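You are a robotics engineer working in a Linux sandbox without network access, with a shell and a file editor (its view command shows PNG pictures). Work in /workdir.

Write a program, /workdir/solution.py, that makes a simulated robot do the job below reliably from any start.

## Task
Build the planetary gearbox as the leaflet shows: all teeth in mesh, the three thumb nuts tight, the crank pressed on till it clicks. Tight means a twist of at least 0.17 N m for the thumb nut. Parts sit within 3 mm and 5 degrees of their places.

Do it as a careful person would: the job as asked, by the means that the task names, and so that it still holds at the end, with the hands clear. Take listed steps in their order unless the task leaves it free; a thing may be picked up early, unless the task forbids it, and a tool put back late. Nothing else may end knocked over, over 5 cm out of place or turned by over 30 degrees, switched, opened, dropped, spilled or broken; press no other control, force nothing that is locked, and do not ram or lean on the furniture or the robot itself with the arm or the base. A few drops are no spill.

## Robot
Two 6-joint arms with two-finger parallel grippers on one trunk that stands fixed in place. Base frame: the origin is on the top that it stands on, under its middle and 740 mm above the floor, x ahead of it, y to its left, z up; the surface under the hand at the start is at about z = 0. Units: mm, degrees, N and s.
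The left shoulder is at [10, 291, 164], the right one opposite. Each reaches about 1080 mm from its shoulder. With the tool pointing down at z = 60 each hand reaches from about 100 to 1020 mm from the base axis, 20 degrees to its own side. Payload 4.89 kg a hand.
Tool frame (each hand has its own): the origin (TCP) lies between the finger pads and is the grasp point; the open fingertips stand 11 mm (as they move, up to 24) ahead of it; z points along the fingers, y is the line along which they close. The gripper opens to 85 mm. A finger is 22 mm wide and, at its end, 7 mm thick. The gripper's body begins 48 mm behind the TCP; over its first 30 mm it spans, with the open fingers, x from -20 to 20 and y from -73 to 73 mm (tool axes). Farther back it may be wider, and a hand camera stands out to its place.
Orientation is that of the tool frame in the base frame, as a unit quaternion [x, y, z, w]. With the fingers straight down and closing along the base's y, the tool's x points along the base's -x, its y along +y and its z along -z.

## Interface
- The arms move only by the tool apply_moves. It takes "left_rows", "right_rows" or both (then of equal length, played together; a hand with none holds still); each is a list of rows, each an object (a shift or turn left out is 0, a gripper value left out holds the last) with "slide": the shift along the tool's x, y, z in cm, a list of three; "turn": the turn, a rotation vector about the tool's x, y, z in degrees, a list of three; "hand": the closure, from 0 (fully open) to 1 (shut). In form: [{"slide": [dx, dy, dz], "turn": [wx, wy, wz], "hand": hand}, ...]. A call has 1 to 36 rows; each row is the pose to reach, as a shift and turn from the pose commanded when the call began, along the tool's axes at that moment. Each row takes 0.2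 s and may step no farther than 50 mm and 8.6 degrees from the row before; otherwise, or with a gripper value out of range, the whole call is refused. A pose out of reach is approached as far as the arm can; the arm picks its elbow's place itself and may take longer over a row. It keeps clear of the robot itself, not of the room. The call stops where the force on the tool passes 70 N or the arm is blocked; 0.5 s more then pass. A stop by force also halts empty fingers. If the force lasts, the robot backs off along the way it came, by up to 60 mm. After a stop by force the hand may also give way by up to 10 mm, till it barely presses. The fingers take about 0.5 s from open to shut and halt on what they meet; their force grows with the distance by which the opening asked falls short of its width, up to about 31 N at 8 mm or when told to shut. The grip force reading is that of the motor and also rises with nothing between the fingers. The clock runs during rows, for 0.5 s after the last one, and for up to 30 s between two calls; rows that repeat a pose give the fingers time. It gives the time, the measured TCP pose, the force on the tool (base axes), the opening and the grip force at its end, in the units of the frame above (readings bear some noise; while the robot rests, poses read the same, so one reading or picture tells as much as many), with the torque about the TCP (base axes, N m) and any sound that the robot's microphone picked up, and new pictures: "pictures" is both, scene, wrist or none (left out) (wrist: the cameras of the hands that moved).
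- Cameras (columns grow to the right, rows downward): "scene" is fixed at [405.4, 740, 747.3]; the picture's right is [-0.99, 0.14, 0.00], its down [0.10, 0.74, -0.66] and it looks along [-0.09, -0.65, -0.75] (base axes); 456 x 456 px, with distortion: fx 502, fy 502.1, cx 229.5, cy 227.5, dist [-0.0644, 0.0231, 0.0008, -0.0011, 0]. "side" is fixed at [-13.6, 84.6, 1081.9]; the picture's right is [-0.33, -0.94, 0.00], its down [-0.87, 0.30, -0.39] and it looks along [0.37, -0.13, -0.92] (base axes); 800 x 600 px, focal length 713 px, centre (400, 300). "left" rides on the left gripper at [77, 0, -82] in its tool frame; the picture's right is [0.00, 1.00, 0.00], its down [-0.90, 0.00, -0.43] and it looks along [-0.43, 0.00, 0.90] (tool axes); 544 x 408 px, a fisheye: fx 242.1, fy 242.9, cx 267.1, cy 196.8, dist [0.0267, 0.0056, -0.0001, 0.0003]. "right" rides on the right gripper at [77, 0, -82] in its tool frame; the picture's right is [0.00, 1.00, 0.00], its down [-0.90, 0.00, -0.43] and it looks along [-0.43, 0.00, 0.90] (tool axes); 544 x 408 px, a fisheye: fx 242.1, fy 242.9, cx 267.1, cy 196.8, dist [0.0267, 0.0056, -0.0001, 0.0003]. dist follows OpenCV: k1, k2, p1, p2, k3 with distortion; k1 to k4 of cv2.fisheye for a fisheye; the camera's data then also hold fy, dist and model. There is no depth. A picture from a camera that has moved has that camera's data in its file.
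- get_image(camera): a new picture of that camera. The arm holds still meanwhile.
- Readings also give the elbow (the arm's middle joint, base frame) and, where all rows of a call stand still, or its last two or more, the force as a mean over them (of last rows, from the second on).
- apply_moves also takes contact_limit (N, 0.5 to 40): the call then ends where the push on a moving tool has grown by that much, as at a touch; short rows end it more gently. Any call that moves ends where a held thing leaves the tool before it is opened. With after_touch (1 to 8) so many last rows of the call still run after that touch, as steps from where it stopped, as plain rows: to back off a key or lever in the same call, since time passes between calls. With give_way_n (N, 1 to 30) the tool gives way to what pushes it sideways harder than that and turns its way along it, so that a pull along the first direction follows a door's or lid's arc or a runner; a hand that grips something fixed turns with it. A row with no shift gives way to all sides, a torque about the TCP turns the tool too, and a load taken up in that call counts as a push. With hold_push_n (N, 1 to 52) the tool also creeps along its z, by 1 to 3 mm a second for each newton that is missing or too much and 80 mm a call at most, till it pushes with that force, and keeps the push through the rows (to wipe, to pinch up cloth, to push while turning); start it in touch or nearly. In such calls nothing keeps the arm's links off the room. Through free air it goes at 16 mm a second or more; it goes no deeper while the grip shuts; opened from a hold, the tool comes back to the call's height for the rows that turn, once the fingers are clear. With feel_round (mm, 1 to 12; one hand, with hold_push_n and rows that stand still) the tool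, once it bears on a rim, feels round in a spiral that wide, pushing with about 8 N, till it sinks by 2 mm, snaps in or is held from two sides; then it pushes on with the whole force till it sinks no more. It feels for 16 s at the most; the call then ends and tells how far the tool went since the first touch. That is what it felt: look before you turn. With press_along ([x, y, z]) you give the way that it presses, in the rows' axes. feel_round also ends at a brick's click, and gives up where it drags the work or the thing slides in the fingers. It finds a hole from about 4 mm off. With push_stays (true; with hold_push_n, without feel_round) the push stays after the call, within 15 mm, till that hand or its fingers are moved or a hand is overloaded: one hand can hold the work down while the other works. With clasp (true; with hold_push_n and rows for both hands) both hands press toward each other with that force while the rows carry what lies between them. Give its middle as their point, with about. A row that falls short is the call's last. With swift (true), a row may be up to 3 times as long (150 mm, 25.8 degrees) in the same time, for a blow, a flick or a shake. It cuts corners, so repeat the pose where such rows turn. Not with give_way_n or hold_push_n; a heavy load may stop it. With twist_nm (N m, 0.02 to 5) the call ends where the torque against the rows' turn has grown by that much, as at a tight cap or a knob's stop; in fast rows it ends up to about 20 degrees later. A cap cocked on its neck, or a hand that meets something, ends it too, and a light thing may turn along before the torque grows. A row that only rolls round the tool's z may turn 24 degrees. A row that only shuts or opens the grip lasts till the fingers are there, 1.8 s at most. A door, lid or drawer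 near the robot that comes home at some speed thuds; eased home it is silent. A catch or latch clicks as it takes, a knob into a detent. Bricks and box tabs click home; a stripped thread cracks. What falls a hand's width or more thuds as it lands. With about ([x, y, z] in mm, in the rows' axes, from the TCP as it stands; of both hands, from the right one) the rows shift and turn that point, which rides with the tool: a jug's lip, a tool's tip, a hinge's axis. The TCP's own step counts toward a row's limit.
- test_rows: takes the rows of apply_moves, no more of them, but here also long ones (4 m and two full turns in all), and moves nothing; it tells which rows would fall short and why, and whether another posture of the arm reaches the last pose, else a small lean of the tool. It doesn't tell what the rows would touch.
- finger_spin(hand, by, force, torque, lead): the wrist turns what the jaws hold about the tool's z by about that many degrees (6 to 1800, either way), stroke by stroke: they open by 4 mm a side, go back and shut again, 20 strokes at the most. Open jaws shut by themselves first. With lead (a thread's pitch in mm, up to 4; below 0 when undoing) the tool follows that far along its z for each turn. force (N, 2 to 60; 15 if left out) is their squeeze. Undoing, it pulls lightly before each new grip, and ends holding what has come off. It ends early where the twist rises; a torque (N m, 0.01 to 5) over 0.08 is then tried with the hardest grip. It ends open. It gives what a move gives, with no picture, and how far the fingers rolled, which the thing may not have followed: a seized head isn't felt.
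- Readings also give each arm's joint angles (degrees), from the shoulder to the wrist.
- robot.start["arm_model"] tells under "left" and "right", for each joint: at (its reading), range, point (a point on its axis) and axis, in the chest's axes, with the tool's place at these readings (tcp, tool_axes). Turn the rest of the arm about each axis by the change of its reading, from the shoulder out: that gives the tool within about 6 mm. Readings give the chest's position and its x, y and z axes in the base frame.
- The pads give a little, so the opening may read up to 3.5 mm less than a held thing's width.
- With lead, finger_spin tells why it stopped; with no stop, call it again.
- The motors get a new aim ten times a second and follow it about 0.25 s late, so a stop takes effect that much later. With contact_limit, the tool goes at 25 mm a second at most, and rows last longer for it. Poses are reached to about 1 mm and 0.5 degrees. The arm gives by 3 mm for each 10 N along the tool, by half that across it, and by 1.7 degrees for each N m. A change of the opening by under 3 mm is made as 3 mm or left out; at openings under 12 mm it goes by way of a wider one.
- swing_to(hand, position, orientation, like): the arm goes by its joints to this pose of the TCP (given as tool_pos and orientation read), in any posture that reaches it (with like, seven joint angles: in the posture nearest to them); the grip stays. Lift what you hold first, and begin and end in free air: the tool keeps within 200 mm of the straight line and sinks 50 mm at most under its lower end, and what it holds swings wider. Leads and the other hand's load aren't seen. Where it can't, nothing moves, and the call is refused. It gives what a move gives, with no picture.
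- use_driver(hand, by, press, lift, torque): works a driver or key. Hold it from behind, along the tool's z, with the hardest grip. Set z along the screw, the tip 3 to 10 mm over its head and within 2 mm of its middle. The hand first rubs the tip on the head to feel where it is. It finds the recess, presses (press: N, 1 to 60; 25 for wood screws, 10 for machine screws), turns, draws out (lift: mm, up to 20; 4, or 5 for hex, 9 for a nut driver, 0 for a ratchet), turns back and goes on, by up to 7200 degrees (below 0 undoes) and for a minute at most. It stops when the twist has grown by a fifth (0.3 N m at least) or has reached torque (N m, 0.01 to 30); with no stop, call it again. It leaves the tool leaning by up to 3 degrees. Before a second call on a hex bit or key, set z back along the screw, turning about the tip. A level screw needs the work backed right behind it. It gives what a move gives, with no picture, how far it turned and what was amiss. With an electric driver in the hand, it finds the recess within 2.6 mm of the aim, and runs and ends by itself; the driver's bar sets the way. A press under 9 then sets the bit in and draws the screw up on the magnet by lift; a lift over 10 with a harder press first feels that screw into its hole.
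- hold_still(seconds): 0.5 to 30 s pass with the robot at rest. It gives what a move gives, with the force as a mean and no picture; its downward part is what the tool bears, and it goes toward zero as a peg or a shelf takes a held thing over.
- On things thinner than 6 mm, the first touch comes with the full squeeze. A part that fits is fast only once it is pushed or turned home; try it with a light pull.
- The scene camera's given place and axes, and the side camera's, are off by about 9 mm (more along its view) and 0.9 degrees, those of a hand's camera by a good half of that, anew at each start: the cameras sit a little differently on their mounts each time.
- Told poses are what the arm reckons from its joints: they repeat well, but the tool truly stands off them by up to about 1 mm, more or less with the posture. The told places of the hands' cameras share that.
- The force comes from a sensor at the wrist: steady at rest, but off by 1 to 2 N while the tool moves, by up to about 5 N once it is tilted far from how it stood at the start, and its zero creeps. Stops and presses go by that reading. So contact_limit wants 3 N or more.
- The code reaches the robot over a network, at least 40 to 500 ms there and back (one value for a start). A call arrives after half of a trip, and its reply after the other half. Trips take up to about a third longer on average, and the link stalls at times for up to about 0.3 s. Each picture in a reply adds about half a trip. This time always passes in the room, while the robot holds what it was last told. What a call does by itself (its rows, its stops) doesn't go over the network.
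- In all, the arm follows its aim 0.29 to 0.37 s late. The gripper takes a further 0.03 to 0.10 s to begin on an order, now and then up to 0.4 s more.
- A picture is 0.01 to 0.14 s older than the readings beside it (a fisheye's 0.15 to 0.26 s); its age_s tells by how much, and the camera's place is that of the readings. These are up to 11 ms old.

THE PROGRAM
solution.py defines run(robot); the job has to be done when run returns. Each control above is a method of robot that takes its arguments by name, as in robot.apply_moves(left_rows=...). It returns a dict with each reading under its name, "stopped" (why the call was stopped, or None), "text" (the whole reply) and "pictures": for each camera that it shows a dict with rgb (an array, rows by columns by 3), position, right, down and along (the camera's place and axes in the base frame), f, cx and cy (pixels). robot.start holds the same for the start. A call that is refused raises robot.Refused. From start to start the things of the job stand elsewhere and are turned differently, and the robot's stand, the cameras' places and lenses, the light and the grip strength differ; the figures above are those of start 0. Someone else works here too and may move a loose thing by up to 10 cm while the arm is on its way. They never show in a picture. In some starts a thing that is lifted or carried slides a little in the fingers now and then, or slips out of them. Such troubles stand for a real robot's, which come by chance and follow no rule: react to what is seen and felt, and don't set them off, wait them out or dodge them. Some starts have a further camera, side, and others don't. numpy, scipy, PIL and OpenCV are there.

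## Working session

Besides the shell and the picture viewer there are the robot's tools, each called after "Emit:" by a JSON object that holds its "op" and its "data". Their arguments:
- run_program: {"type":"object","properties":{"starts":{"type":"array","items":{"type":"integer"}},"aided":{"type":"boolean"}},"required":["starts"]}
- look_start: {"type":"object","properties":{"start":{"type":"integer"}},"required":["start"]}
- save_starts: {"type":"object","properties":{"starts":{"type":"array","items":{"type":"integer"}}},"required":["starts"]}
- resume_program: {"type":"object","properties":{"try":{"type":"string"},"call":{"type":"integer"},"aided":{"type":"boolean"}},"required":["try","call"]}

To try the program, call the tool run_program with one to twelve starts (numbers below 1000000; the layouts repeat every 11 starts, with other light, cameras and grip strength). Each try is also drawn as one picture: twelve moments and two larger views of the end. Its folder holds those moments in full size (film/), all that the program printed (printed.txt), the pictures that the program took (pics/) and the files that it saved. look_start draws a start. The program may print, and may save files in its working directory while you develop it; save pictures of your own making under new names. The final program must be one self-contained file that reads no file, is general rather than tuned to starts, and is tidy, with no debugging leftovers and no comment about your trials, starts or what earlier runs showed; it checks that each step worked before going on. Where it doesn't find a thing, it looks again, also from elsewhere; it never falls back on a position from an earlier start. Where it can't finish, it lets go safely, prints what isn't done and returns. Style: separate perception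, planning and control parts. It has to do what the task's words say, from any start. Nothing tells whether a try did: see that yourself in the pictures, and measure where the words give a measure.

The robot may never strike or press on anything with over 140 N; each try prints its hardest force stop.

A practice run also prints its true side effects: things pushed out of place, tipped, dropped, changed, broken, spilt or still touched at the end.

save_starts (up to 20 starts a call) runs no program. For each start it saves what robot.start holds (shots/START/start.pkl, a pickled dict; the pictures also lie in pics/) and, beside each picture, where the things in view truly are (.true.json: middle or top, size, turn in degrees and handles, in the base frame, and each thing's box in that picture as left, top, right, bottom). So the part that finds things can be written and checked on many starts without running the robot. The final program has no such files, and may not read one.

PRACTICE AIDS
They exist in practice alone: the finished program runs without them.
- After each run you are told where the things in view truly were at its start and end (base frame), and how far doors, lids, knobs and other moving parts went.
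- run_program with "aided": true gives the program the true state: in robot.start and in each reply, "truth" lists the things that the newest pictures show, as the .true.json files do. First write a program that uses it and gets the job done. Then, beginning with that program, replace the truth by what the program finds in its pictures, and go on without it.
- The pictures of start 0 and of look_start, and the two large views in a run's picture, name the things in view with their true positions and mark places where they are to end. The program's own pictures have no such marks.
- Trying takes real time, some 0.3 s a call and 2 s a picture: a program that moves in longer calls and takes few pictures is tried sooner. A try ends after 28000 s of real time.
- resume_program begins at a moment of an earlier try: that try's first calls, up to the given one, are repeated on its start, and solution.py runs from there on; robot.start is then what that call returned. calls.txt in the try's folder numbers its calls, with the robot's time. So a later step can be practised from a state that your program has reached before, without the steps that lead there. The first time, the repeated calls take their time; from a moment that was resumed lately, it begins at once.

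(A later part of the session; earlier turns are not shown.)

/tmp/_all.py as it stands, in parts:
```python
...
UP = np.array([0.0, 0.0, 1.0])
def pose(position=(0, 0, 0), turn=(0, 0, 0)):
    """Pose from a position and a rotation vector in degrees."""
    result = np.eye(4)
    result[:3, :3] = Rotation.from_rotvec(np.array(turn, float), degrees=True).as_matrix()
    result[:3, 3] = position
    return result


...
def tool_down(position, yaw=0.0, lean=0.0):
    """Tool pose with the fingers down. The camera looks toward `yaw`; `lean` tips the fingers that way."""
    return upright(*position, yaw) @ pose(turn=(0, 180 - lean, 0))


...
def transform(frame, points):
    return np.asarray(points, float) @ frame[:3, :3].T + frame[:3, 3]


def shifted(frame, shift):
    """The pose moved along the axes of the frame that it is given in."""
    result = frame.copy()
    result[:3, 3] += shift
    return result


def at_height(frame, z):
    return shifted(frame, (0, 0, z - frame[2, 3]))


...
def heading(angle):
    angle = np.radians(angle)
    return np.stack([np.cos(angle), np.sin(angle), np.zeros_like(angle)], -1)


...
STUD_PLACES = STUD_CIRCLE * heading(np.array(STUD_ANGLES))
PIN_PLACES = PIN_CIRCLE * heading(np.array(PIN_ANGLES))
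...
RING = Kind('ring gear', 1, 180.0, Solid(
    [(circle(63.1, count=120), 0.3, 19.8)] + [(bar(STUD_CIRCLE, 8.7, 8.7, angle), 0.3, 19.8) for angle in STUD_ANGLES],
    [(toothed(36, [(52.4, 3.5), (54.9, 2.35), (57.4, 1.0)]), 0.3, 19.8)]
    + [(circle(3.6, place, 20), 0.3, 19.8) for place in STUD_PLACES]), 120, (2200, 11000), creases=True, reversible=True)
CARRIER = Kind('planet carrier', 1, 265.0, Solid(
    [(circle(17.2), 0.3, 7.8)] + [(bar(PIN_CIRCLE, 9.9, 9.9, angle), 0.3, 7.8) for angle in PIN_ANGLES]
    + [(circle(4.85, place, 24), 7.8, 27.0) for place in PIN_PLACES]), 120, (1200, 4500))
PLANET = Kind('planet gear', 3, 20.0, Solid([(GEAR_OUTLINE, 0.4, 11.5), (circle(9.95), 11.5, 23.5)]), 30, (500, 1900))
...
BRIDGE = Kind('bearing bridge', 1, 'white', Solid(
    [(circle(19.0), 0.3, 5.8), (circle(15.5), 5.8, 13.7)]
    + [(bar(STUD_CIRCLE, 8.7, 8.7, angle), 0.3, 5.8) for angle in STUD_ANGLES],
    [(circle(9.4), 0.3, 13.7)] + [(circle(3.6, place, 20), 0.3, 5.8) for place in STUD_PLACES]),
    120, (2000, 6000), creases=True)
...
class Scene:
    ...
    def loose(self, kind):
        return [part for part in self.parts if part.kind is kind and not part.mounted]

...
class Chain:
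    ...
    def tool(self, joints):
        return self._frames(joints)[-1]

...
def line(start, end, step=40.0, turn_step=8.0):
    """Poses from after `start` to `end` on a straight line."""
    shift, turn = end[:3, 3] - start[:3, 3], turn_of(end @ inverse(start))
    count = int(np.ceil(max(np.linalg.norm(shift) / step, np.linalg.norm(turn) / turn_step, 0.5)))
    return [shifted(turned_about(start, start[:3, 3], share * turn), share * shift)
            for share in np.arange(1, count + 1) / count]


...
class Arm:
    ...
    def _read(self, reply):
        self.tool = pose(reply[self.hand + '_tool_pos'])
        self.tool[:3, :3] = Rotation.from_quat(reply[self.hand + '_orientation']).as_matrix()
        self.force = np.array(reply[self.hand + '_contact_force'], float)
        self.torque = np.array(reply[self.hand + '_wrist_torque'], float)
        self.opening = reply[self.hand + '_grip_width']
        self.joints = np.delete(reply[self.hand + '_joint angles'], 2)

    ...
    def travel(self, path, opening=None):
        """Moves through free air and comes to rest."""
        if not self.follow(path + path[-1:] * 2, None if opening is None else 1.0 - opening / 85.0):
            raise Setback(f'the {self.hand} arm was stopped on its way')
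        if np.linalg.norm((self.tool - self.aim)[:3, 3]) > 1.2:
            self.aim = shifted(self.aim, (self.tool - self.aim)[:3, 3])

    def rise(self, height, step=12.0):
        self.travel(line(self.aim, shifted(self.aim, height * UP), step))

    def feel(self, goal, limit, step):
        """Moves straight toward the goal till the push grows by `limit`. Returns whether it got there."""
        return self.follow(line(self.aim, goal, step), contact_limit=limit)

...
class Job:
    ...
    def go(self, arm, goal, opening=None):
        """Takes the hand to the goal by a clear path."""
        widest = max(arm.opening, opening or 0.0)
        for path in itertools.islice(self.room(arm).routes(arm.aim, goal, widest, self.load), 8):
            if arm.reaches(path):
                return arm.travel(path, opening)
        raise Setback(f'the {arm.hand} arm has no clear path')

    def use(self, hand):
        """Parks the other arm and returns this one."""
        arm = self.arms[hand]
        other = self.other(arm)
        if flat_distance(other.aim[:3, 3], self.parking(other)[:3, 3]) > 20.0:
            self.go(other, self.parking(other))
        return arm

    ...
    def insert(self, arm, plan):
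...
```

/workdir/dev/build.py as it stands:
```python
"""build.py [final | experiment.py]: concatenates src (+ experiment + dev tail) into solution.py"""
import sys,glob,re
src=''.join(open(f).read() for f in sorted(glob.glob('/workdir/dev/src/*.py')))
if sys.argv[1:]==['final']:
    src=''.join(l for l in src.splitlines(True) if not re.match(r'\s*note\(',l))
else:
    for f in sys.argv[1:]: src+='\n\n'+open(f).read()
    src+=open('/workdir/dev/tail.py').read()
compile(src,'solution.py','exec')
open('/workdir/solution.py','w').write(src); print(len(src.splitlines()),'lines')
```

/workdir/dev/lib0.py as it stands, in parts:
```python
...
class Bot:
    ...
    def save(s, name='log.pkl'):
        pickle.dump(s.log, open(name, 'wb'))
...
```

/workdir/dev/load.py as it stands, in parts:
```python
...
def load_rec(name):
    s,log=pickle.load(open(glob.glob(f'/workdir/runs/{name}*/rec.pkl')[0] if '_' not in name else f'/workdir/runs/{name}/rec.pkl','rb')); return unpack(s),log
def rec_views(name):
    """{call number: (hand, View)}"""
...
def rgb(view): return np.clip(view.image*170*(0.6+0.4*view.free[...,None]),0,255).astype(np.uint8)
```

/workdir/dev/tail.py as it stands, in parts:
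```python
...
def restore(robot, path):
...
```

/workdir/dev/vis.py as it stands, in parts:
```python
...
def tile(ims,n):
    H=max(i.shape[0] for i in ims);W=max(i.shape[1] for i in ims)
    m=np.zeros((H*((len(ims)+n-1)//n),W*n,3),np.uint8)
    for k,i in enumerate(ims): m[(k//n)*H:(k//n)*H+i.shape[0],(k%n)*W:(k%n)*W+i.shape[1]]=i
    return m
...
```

```bash
cd /workdir; cat > dev/tr.sh <<'E'
#!/bin/bash
# tr.sh RUN [from] [to]: compact trace
f=$(ls -d /workdir/runs/$1*|head -1)/trace.txt
grep -v "test_rows.*every row" $f | awk -v a=${2:-0} -v b=${3:-99999} '{ if ($1 ~ /^[0-9]+$/) n=$1; if (n>=a && n<=b) print }' | sed "s/apply_moves //; s/'//g; s/_rows//; s/get_image {camera: /pic /; s/contact_limit/cl/" | cut -c1-${W:-230}
E
chmod +x dev/tr.sh; dev/tr.sh 008 45
```

```text
45 {left: 11} t=84.3 p=[263.3, -89.7, 117.6] F=[-0.5, 0.1, 0.4] M=[-0.02, -0.06, 0.01] w=85.3 g=0.1  left joints allow a turn about the tools z of: [110.0, -240.0]
46 pic left}  
   # calib left 0.9720083974807557 [ -3.68  -2.32 -16.76] [-0.11  0.5  -0.33] [274.88  -1.75   0.74] yaw 41.42 tilt 0.00 0.7634854771784232
48 {left: 26} t=92.9 p=[480.0, 519.7, 330.5] F=[0.2, 0.6, 0.0] M=[-0.09, 0.03, 0.0] w=85.3 g=0.0  left joints allow a turn about the tools z of: [140.0, -200.0]
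50 {right: 20} t=98.4 p=[351.8, -1.8, 178.8] F=[0.5, -0.2, 0.0] M=[0.02, 0.07, 0.0] w=85.3 g=0.1  right joints allow a turn about the tools z of: [130.0, -210.0]
51 pic right}  
53 {right: 11} t=102.8 p=[265.2, 52.2, 116.3] F=[0.3, 0.6, 0.1] M=[-0.11, 0.04, 0.02] w=85.3 g=0.1  right joints allow a turn about the tools z of: [180.0, -160.0]
54 pic right}  
56 {right: 11} t=107.3 p=[267.1, 82.4, 118.9] F=[0.0, -0.8, -0.5] M=[0.1, 0.02, 0.02] w=85.3 g=0.1  right joints allow a turn about the tools z of: [240.0, -100.0]
57 pic right}  
59 {right: 19} t=113.7 p=[305.4, -2.0, 93.1] F=[-0.3, 0.7, 0.0] M=[-0.12, -0.02, 0.0] w=85.3 g=0.1  right joints allow a turn about the tools z of: [130.0, -210.0]
60 pic right}  
62 {right: 11} t=118.1 p=[265.5, -56.2, 116.3] F=[-0.2, 0.0, -0.5] M=[-0.01, -0.01, 0.0] w=85.3 g=0.0  right joints allow a turn about the tools z of: [70.0, -270.0]
63 pic right}  
65 {right: 11} t=122.7 p=[266.4, -85.7, 118.7] F=[0.3, 0.3, -0.4] M=[-0.05, 0.07, 0.01] w=85.3 g=0.0  right joints allow a turn about the tools z of: [10.0, -330.0]
66 pic right}  
   # calib right 0.9635958395245171 [-0.61  0.2   7.18] [0.17 0.59 0.26] [275.31   0.69   1.2 ] yaw 41.30 tilt 0.01 0.7600168705187684
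   # new ring gear [321.8  188.72  -0.71] yaw 28.59 tilt 0.00
   # new bearing bridge [ 363.77 -360.89   -0.33] yaw 47.69 tilt 0.00
   # new planet carrier [551.48 324.06  -0.16] yaw 28.14 tilt 0.00
   # new sun gear [138.77 117.04  -0.03] yaw 81.49 tilt 0.00
   # new planet gear [446.43 137.9    0.05] yaw 9.17 tilt 0.00
   # new planet gear [489.54 404.43  -0.03] yaw -3.51 tilt 0.00
   # new planet gear [205.39 164.64  -0.03] yaw 32.77 tilt 0.00
   # new crank [ 269.37 -279.77   11.86] yaw -121.00 tilt 90.00
   # new thumb nut [449.38 -44.37  -0.  ] yaw -0.20 tilt 0.00
   # new thumb nut [ 399.81 -139.2    -0.04] yaw 7.81 tilt 0.00
   # new thumb nut [ 312.26 -168.     -0.02] yaw -1.85 tilt 0.00
   # new spacer [ 428.11 -233.74   -0.01] yaw 7.26 tilt 0.00
   # new spacer [ 243.8  -126.12   -0.01] yaw -0.01 tilt 0.00
   # new spacer [ 119.68 -138.01   -0.02] yaw 1.36 tilt 0.00
   # ===== ring gear checkpoint 66
   # plan ring gear left True part [321.8  188.72  -0.71] yaw 28.59 tilt 0.00 pick yaw -6 tilt 0 goal [275.31   0.69   8.  ] yaw 41.30 tilt 0.00 tilt 0
68 {right: 19} t=138.9 p=[479.9, -520.2, 329.8] F=[-0.1, 0.7, -0.4] M=[-0.1, 0.0, 0.03] w=85.3 g=0.1  right joints allow a turn about the tools z of: [200.0, -140.0]
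70 {left: 15} t=143.4 p=[382.1, 181.9, 117.2] F=[-0.3, 0.4, 0.1] M=[-0.05, -0.03, 0.01] w=85.3 g=0.1  left joints allow a turn about the tools z of: [180.0, -160.0]
71 pic left}  
   # top fit [322.48 189.43  -1.49] yaw 28.61 tilt 0.00 0.83 1389
   # plan ring gear left True part [322.48 189.43  -1.49] yaw 28.61 tilt 0.00 pick yaw -6 tilt 0 goal [275.31   0.69   8.  ] yaw 41.30 tilt 0.00 tilt 0
73 {left: 5} t=150.5 p=[328.8, 246.1, 71.3] F=[0.1, 0.3, -0.4] M=[-0.04, 0.02, 0.01] w=23.9 g=0.2  left joints allow a turn about the tools z of: [170.0, -170.0]
74 pic left}  
   # hover fit [323.13 189.34  -1.49] yaw 28.66 tilt 0.00 0.88 1197
   # both fit [322.74 189.44  -1.09] yaw 28.61 tilt 0.00 0.84 2561
75 {left: 11, cl: 6.0} t=155.2 p=[328.9, 246.0, 27.4] F=[-0.2, 0.2, 0.0] M=[-0.04, -0.03, 0.03] w=23.9 g=0.1  left joints allow a turn about the tools z of: [170.0, -170.0]
76 {left: 1} t=156.7 p=[328.9, 246.0, 27.4] F=[-0.6, -0.1, 0.5] M=[0.05, -0.11, 0.01] w=12.0 g=42.8  left joints allow a turn about the tools z of: [170.0, -170.0]
   # gripped 12.0 11.7 tool off [ 0.17 -0.36 -0.04]
77 {left: 6} t=158.9 p=[329.0, 246.0, 72.9] F=[-0.5, 0.2, -1.0] M=[0.0, -0.05, 0.0] w=12.0 g=43.1  left joints allow a turn about the tools z of: [170.0, -170.0]
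78 pic left}  
   # in hand [-0.63 -0.43  0.62] [ 0.   -0.   -0.34] 0.78 722
   # in hand [-0.83 -0.65  0.98] [ 0.25 -0.19 -0.27] 0.78 724
80 {left: 12} t=162.8 p=[352.0, 167.5, 104.2] F=[0.1, 0.8, 0.2] M=[-0.13, 0.02, 0.0] w=0.0 g=33.9 STOP stopped in row 5 (left hand): the held thing left the tool; the commanded pose is now the measured one left joints allow a turn
82 {left: 9} t=166.3 p=[332.3, -24.6, 102.9] F=[0.0, 0.8, 0.1] M=[-0.12, 0.01, 0.01] w=0.0 g=34.3  left joints allow a turn about the tools z of: [190.0, -150.0]
83 pic left}  
   # base [275.    -1.52   1.25] yaw 41.05 tilt 0.01 0.76 265 moved [-0.32 -2.2   0.04]
85 {left: 7} t=170.0 p=[268.6, 55.2, 109.2] F=[0.3, 0.3, -0.2] M=[-0.05, 0.05, 0.02] w=0.0 g=34.5  left joints allow a turn about the tools z of: [220.0, -120.0]
86 {left: 5} t=172.2 p=[268.6, 54.9, 89.3] F=[-0.2, 0.7, 0.3] M=[-0.09, -0.03, 0.04] w=0.0 g=34.0  left joints allow a turn about the tools z of: [220.0, -120.0]
87 pic left}  
   # hover error [-0.39  0.27 54.04] [ 0.14 -0.02 -0.06]
   # base [274.98  -1.52   0.13] yaw 40.66 tilt 0.01 1.0 242 moved [-0.02 -0.    0.13]
88 {left: 36, cl: 5.0} t=181.3 p=[268.8, 54.8, 53.5] F=[-0.2, 0.1, -0.3] M=[-0.02, -0.03, 0.02] w=0.0 g=34.2  left joints allow a turn about the tools z of: [220.0, -120.0]
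89 {left: 21, cl: 5.0} t=186.6 p=[269.1, 54.9, 34.2] F=[-0.1, 0.3, 1.0] M=[-0.06, -0.02, 0.01] w=0.0 g=34.1 STOP stopped in row 21 (left hand): the force on the tool changed by as much as was asked; the commanded pose now lies on 
   # short by -1.2010189425158302 [ 0.27 -0.14 -1.2 ] [-0.1  0.3  1. ]
90 {left: 1} t=188.1 p=[269.1, 54.9, 34.5] F=[0.1, 0.7, 1.7] M=[-0.1, 0.06, 0.0] w=18.7 g=0.1  left joints allow a turn about the tools z of: [220.0, -120.0]
91 {left: 9} t=191.0 p=[268.4, 55.0, 110.4] F=[-0.1, 0.7, -1.0] M=[-0.11, -0.01, 0.0] w=18.7 g=0.0  left joints allow a turn about the tools z of: [220.0, -120.0]
   # ===== planet carrier checkpoint 91
   # plan planet carrier left True part [551.48 324.06  -0.16] yaw 28.14 tilt 0.00 pick yaw -2 tilt 0 goal [274.98  -1.52   8.  ] yaw 40.66 tilt 0.00 tilt 0
93 {left: 29} t=199.5 p=[613.1, 323.4, 88.1] F=[0.1, 0.1, 0.1] M=[0.0, 0.02, 0.01] w=18.7 g=0.0  left joints allow a turn about the tools z of: [170.0, -180.0]
94 pic left}  
   # top fit [551.98 325.48  -0.53] yaw 28.46 tilt 0.00 0.96 302
   # plan planet carrier left True part [551.98 325.48  -0.53] yaw 28.46 tilt 0.00 pick yaw -2 tilt 0 goal [274.98  -1.52   8.  ] yaw 40.66 tilt 0.00 tilt 0
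96 {left: 5} t=203.2 p=[522.3, 325.6, 70.6] F=[0.2, 0.5, -0.2] M=[-0.06, 0.05, 0.0] w=32.0 g=0.0  left joints allow a turn about the tools z of: [160.0, -180.0]
97 pic left}  
   # hover fit [551.87 325.54  -0.53] yaw 28.67 tilt 0.00 0.87 154
   # both fit [552.04 325.5   -0.82] yaw 28.50 tilt 0.00 0.91 450
98 {left: 12, cl: 6.0} t=207.6 p=[522.1, 325.7, 25.9] F=[0.0, 0.4, 0.2] M=[-0.07, 0.01, 0.02] w=32.0 g=0.0  left joints allow a turn about the tools z of: [160.0, -180.0]
99 {left: 1} t=209.0 p=[522.0, 325.7, 25.9] F=[-0.1, 0.8, 0.4] M=[-0.12, 0.01, 0.02] w=20.0 g=43.3  left joints allow a turn about the tools z of: [160.0, -180.0]
   # gripped 20.0 20.0 tool off [ 0.04 -0.59 -0.17]
100 {left: 6} t=211.2 p=[522.2, 325.3, 71.0] F=[-0.6, 0.2, -0.5] M=[-0.02, -0.08, -0.01] w=20.0 g=43.2  left joints allow a turn about the tools z of: [160.0, -180.0]
101 pic left}  
   # in hand [ 0.23 -1.05  0.11] [ 0.   -0.   -0.13] 1.0 28
   # in hand [-0.05 -1.07  0.59] [-0.    0.47 -0.09] 1.0 28
103 {left: 26} t=219.0 p=[336.8, 9.1, 103.6] F=[0.0, 1.0, -0.2] M=[-0.16, 0.02, 0.02] w=20.0 g=42.5  left joints allow a turn about the tools z of: [220.0, -120.0]
104 pic left}  
   # base [275.09  -1.79   0.92] yaw 41.43 tilt 0.01 0.76 266 moved [ 0.11 -0.27  0.92]
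   #     ring gear in base [ 0.01 -0.01  8.  ] yaw 0.40 tilt 0.01 0.0 0
106 {left: 5} t=222.6 p=[246.6, -8.4, 107.6] F=[0.1, 0.0, -0.8] M=[0.01, 0.02, 0.02] w=20.0 g=43.0  left joints allow a turn about the tools z of: [230.0, -110.0]
107 {left: 6} t=224.8 p=[245.8, -8.5, 69.9] F=[-0.8, 0.4, -0.4] M=[-0.07, -0.09, 0.03] w=20.0 g=43.0  left joints allow a turn about the tools z of: [230.0, -110.0]
108 pic left}  
   # hover error [-0.16 -0.01 35.96] [-0.17  0.2  -0.21]
   # base [275.14  -1.57  -0.78] yaw 40.91 tilt 0.01 0.69 199 moved [ 0.04  0.22 -0.78]
   #     ring gear in base [ 0.01 -0.01  8.  ] yaw 0.40 tilt 0.01 0.0 0
109 {left: 36, cl: 5.0} t=228.4 p=[245.9, -8.0, 64.9] F=[-0.7, 1.0, 0.9] M=[-0.04, -0.07, 0.04] w=20.0 g=42.8 STOP stopped in row 8 (left hand): the force on the tool changed by as much as was asked; the commanded pose now lies on
   # short by 31.00001914272437 [ 0.13  0.32 31.  ] [-0.7  1.   0.9]
   # Traceback (most recent call last):
  File "solution.py", line 1488, in run
    _main(_REC)
    ~~~~~^^^^^^
  File "solution.py", line 1447, in run
    Job(robot).run()
    ~~~~~~~~~~~~~~^^
  File "solution.py", line 1443, in run
    self.mount(kind)
    ~~~~~~~~~~^^^^^^
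  File "solution.py", line 1436, in mount
    return self.insert(arm, plan)
           ~~~~~~~~~~~^^^^^^^^^^^
  File "solution.py", line 1427, in insert
    raise Setback(not seated)
<run_path>.Setback: not seated
```

```bash
cd /workdir; grep -E "^(80|89|109) " runs/008_start6/trace.txt | cut -c150-; python - <<'E'
import sys; sys.path.insert(0,'/workdir/dev')
from load import *
s,log=load_rec('008'); print(log[108][2]['text'])
V,M=rec_views('008')
vis.save('a',vis.tile([rgb(V[i][1]) for i in (74,78,87,101,104,108)],3))
E
cat > dev/x/touch.py <<'E'
def run(robot):
    job=restore(robot,'/workdir/runs/008_start6/ck66.pkl'); sc=job.scene
    def touch(arm,name,p,top,yaw=0):
        T=tool_down((p[0],p[1],top+24+5),yaw)
        job.go(arm,at_height(T,max(top+24+15,100)),0.); arm.travel(line(arm.aim,T,15))
        arm.feel(shifted(T,-12*UP),3.0,0.4); r=robot.hold_still(seconds=0.6); arm._read(r)
        print(name,arm.tool[:3,3],arm.force,'top',round(arm.tool[2,3]+0.3*arm.force[2]-24.1,2)); arm.rise(60)
    a=job.use('left'); B=sc.base; P=lambda k:sc.loose(k)[0].pose
    touch(a,'table',B[:3,3]+(0,105,0),0)
    touch(a,'plate',transform(B,50*heading(30.)),9)
    touch(a,'pin',B[:3,3],40)
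    touch(a,'stud',transform(B,STUD_PLACES[0]),58)
    touch(a,'ring',transform(P(RING),58*heading(30.)),20)
    touch(a,'table',transform(P(RING),(0,0,0)),0)
    touch(a,'carrier plate',transform(P(CARRIER),(0,0,0)),8)
    touch(a,'carrier pin',transform(P(CARRIER),PIN_PLACES[0]),28)
    p=sc.loose(PLANET)[1].pose[:3,3]
    touch(a,'planet hub',p,24); touch(a,'planet gear',p+(0,21,0),12);  touch(a,'table',p+(0,41,0),0)
    a=job.use('right')
    touch(a,'bridge hub',P(BRIDGE)[:3,3],14); touch(a,'bridge arm',transform(P(BRIDGE),45*heading(90.)),6); touch(a,'table',transform(P(BRIDGE),50*heading(30.)),0)
    touch(a,'plate',transform(B,50*heading(30.)),9); touch(a,'table',B[:3,3]+(105,0,0),0)
E
python dev/build.py dev/x/touch.py
```

```text
): the held thing left the tool; the commanded pose is now the measured one left joints allow a turn about the tool's z of: [190.0, -150.0] | stopped in row 5 (left hand): the held thing left the tool; the commanded pose is now the measured one
ped in row 21 (left hand): the force on the tool changed by as much as was asked; the commanded pose now lies on the row's line, as far along as the tool got left joints allow a turn about the tool's z of: [220.0, -120.0] | stopped in row 21 (left hand): the force on the tool changed by as much as was asked; the commanded pose now lies on the row's line, as far along as the tool got
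opped in row 8 (left hand): the force on the tool changed by as much as was asked; the commanded pose now lies on the row's line, as far along as the tool got left joints allow a turn about the tool's z of: [230.0, -110.0] | stopped in row 8 (left hand): the force on the tool changed by as much as was asked; the commanded pose now lies on the row's line, as far along as the tool got
clock: 228.4
left_tool_pos: [245.9, -8.0, 64.9]
left_orientation: [-0.1, 0.995, -0.003, -0.001]
left_contact_force: [-0.7, 1.0, 0.9]
left_wrist_torque: [-0.04, -0.07, 0.04]
left_grip_width: 20.0
left_gripper_force: 42.8
left_joint angles: [49.7, 9.2, 0.0, 125.7, 135.2, 89.7, 61.2]
left_elbow: [99.2, 363.8, 584.0]
right_tool_pos: [479.9, -520.2, 329.7]
right_orientation: [0.001, 1.0, 0.0, -0.001]
right_contact_force: [-0.1, 0.6, -0.5]
right_wrist_torque: [-0.09, 0.0, 0.02]
right_grip_width: 85.3
right_gripper_force: 0.1
right_joint angles: [-31.5, -11.0, 0.0, 102.4, 91.3, 90.0, -31.4]
right_elbow: [-6.0, -372.0, 580.8]
left joints allow a turn about the tool's z of: [230.0, -110.0]
chest position: [0.1, -0.0, 164.0]
chest axes: [[1.0, 0.0, 0.0], [0.0, 1.0, 0.0], [0.0, 0.0, 1.0]]
stopped in row 8 (left hand): the force on the tool changed by as much as was asked; the commanded pose now lies on the row's line, as far along as the tool got
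1534 lines
```

Emit:
{"op": "resume_program", "data": {"try": "008_start6", "call": 66}}

```text
start 6: the program ran to its end; ended at 350 s after 100 calls; force stops 0; side effects: none; picture: runs/009_start6/film.png
truly, at the start (base frame, mm): gearbox base middle [276.0, 0.0, 29.0], turned -79.0 degrees; ring gear middle [329.0, 190.0, 10.0], turned -91.0 degrees; planet carrier middle [543.0, 327.0, 14.0], turned -92.0 degrees; planet gear middle [447.0, 141.0, 12.0], turned 99.0 degrees; planet gear middle [490.0, 408.0, 12.0], turned 177.0 degrees; planet gear middle [206.0, 167.0, 12.0], turned 3.0 degrees; sun gear middle [139.0, 118.0, 26.0], turned 171.0 degrees; spacer middle [429.0, -234.0, 8.0], turned -4.0 degrees; spacer middle [244.0, -127.0, 8.0], turned 141.0 degrees; spacer middle [120.0, -139.0, 8.0], turned -7.0 degrees; bearing bridge middle [381.0, -357.0, 7.0], turned -72.0 degrees; thumb nut middle [313.0, -169.0, 7.0], turned -113.0 degrees; thumb nut middle [449.0, -45.0, 7.0], turned -118.0 degrees; thumb nut middle [401.0, -140.0, 7.0], turned 125.0 degrees; crank middle [245.0, -285.0, 10.0], turned -121.0 degrees; gearbox leaflet middle [616.0, 10.0, 133.0], turned -83.0 degrees
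truly, at the end (base frame, mm): gearbox base middle [276.0, 0.0, 29.0], turned -79.0 degrees; ring gear middle [329.0, 190.0, 10.0], turned -91.0 degrees; planet carrier middle [571.0, 409.0, 14.0], turned -91.0 degrees; planet gear middle [447.0, 141.0, 12.0], turned 99.0 degrees; planet gear middle [490.0, 408.0, 12.0], turned 177.0 degrees; planet gear middle [206.0, 167.0, 12.0], turned 3.0 degrees; sun gear middle [139.0, 118.0, 26.0], turned 171.0 degrees; spacer middle [429.0, -234.0, 8.0], turned -4.0 degrees; spacer middle [244.0, -127.0, 8.0], turned 141.0 degrees; spacer middle [120.0, -139.0, 8.0], turned -7.0 degrees; bearing bridge middle [381.0, -357.0, 7.0], turned -72.0 degrees; thumb nut middle [313.0, -169.0, 7.0], turned -113.0 degrees; thumb nut middle [449.0, -45.0, 7.0], turned -118.0 degrees; thumb nut middle [401.0, -140.0, 7.0], turned 125.0 degrees; crank middle [245.0, -285.0, 10.0], turned -121.0 degrees; gearbox leaflet middle [616.0, 10.0, 133.0], turned -83.0 degrees
table [275.5 105.4  24.2] [0.3 0.4 0.3] top 0.19
plate [291.6  47.8  34.3] [-0.1  0.1  0.4] top 10.32
pin [275.6   0.8  64.3] [-0.7  0.5  0. ] top 40.2
stud [229.4  52.1  82.3] [-0.3  0.3  0.6] top 58.38
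ring [352.  238.3  44.3] [0.3 0.4 0.4] top 20.32
table [321.9 188.7  24.5] [-0.5  0.1  0.3] top 0.49
carrier plate [551.7 324.1  24.6] [-0.5  0.   0.4] top 0.62
carrier pin [570.6 354.5  45.1] [-0.4  0.5 -0.3] top 20.91
planet hub [489.8 404.2  48.3] [-0.4  0.4  0.3] top 24.29
planet gear [489.2 425.8  42.2] [-0.7  0.   0.4] top 18.22
table [489.3 446.4  24.2] [-0.2  0.4  0.5] top 0.25
bridge hub [ 364.  -360.4   37.9] [ 0.4 -0.6  0.2] top 13.86
bridge arm [ 330.6 -331.2   28.5] [ 0.  -0.5 -0.3] top 4.31
table [ 374.3 -311.8   23.7] [-0.1 -0.3  0.6] top -0.22
plate [291.6  48.4  33.7] [-0.3 -0.4  0.5] top 9.75
table [380.    0.2  24. ] [-0.3  0.1  0.4] top 0.02
calls 100 real 83 cpu 3
```

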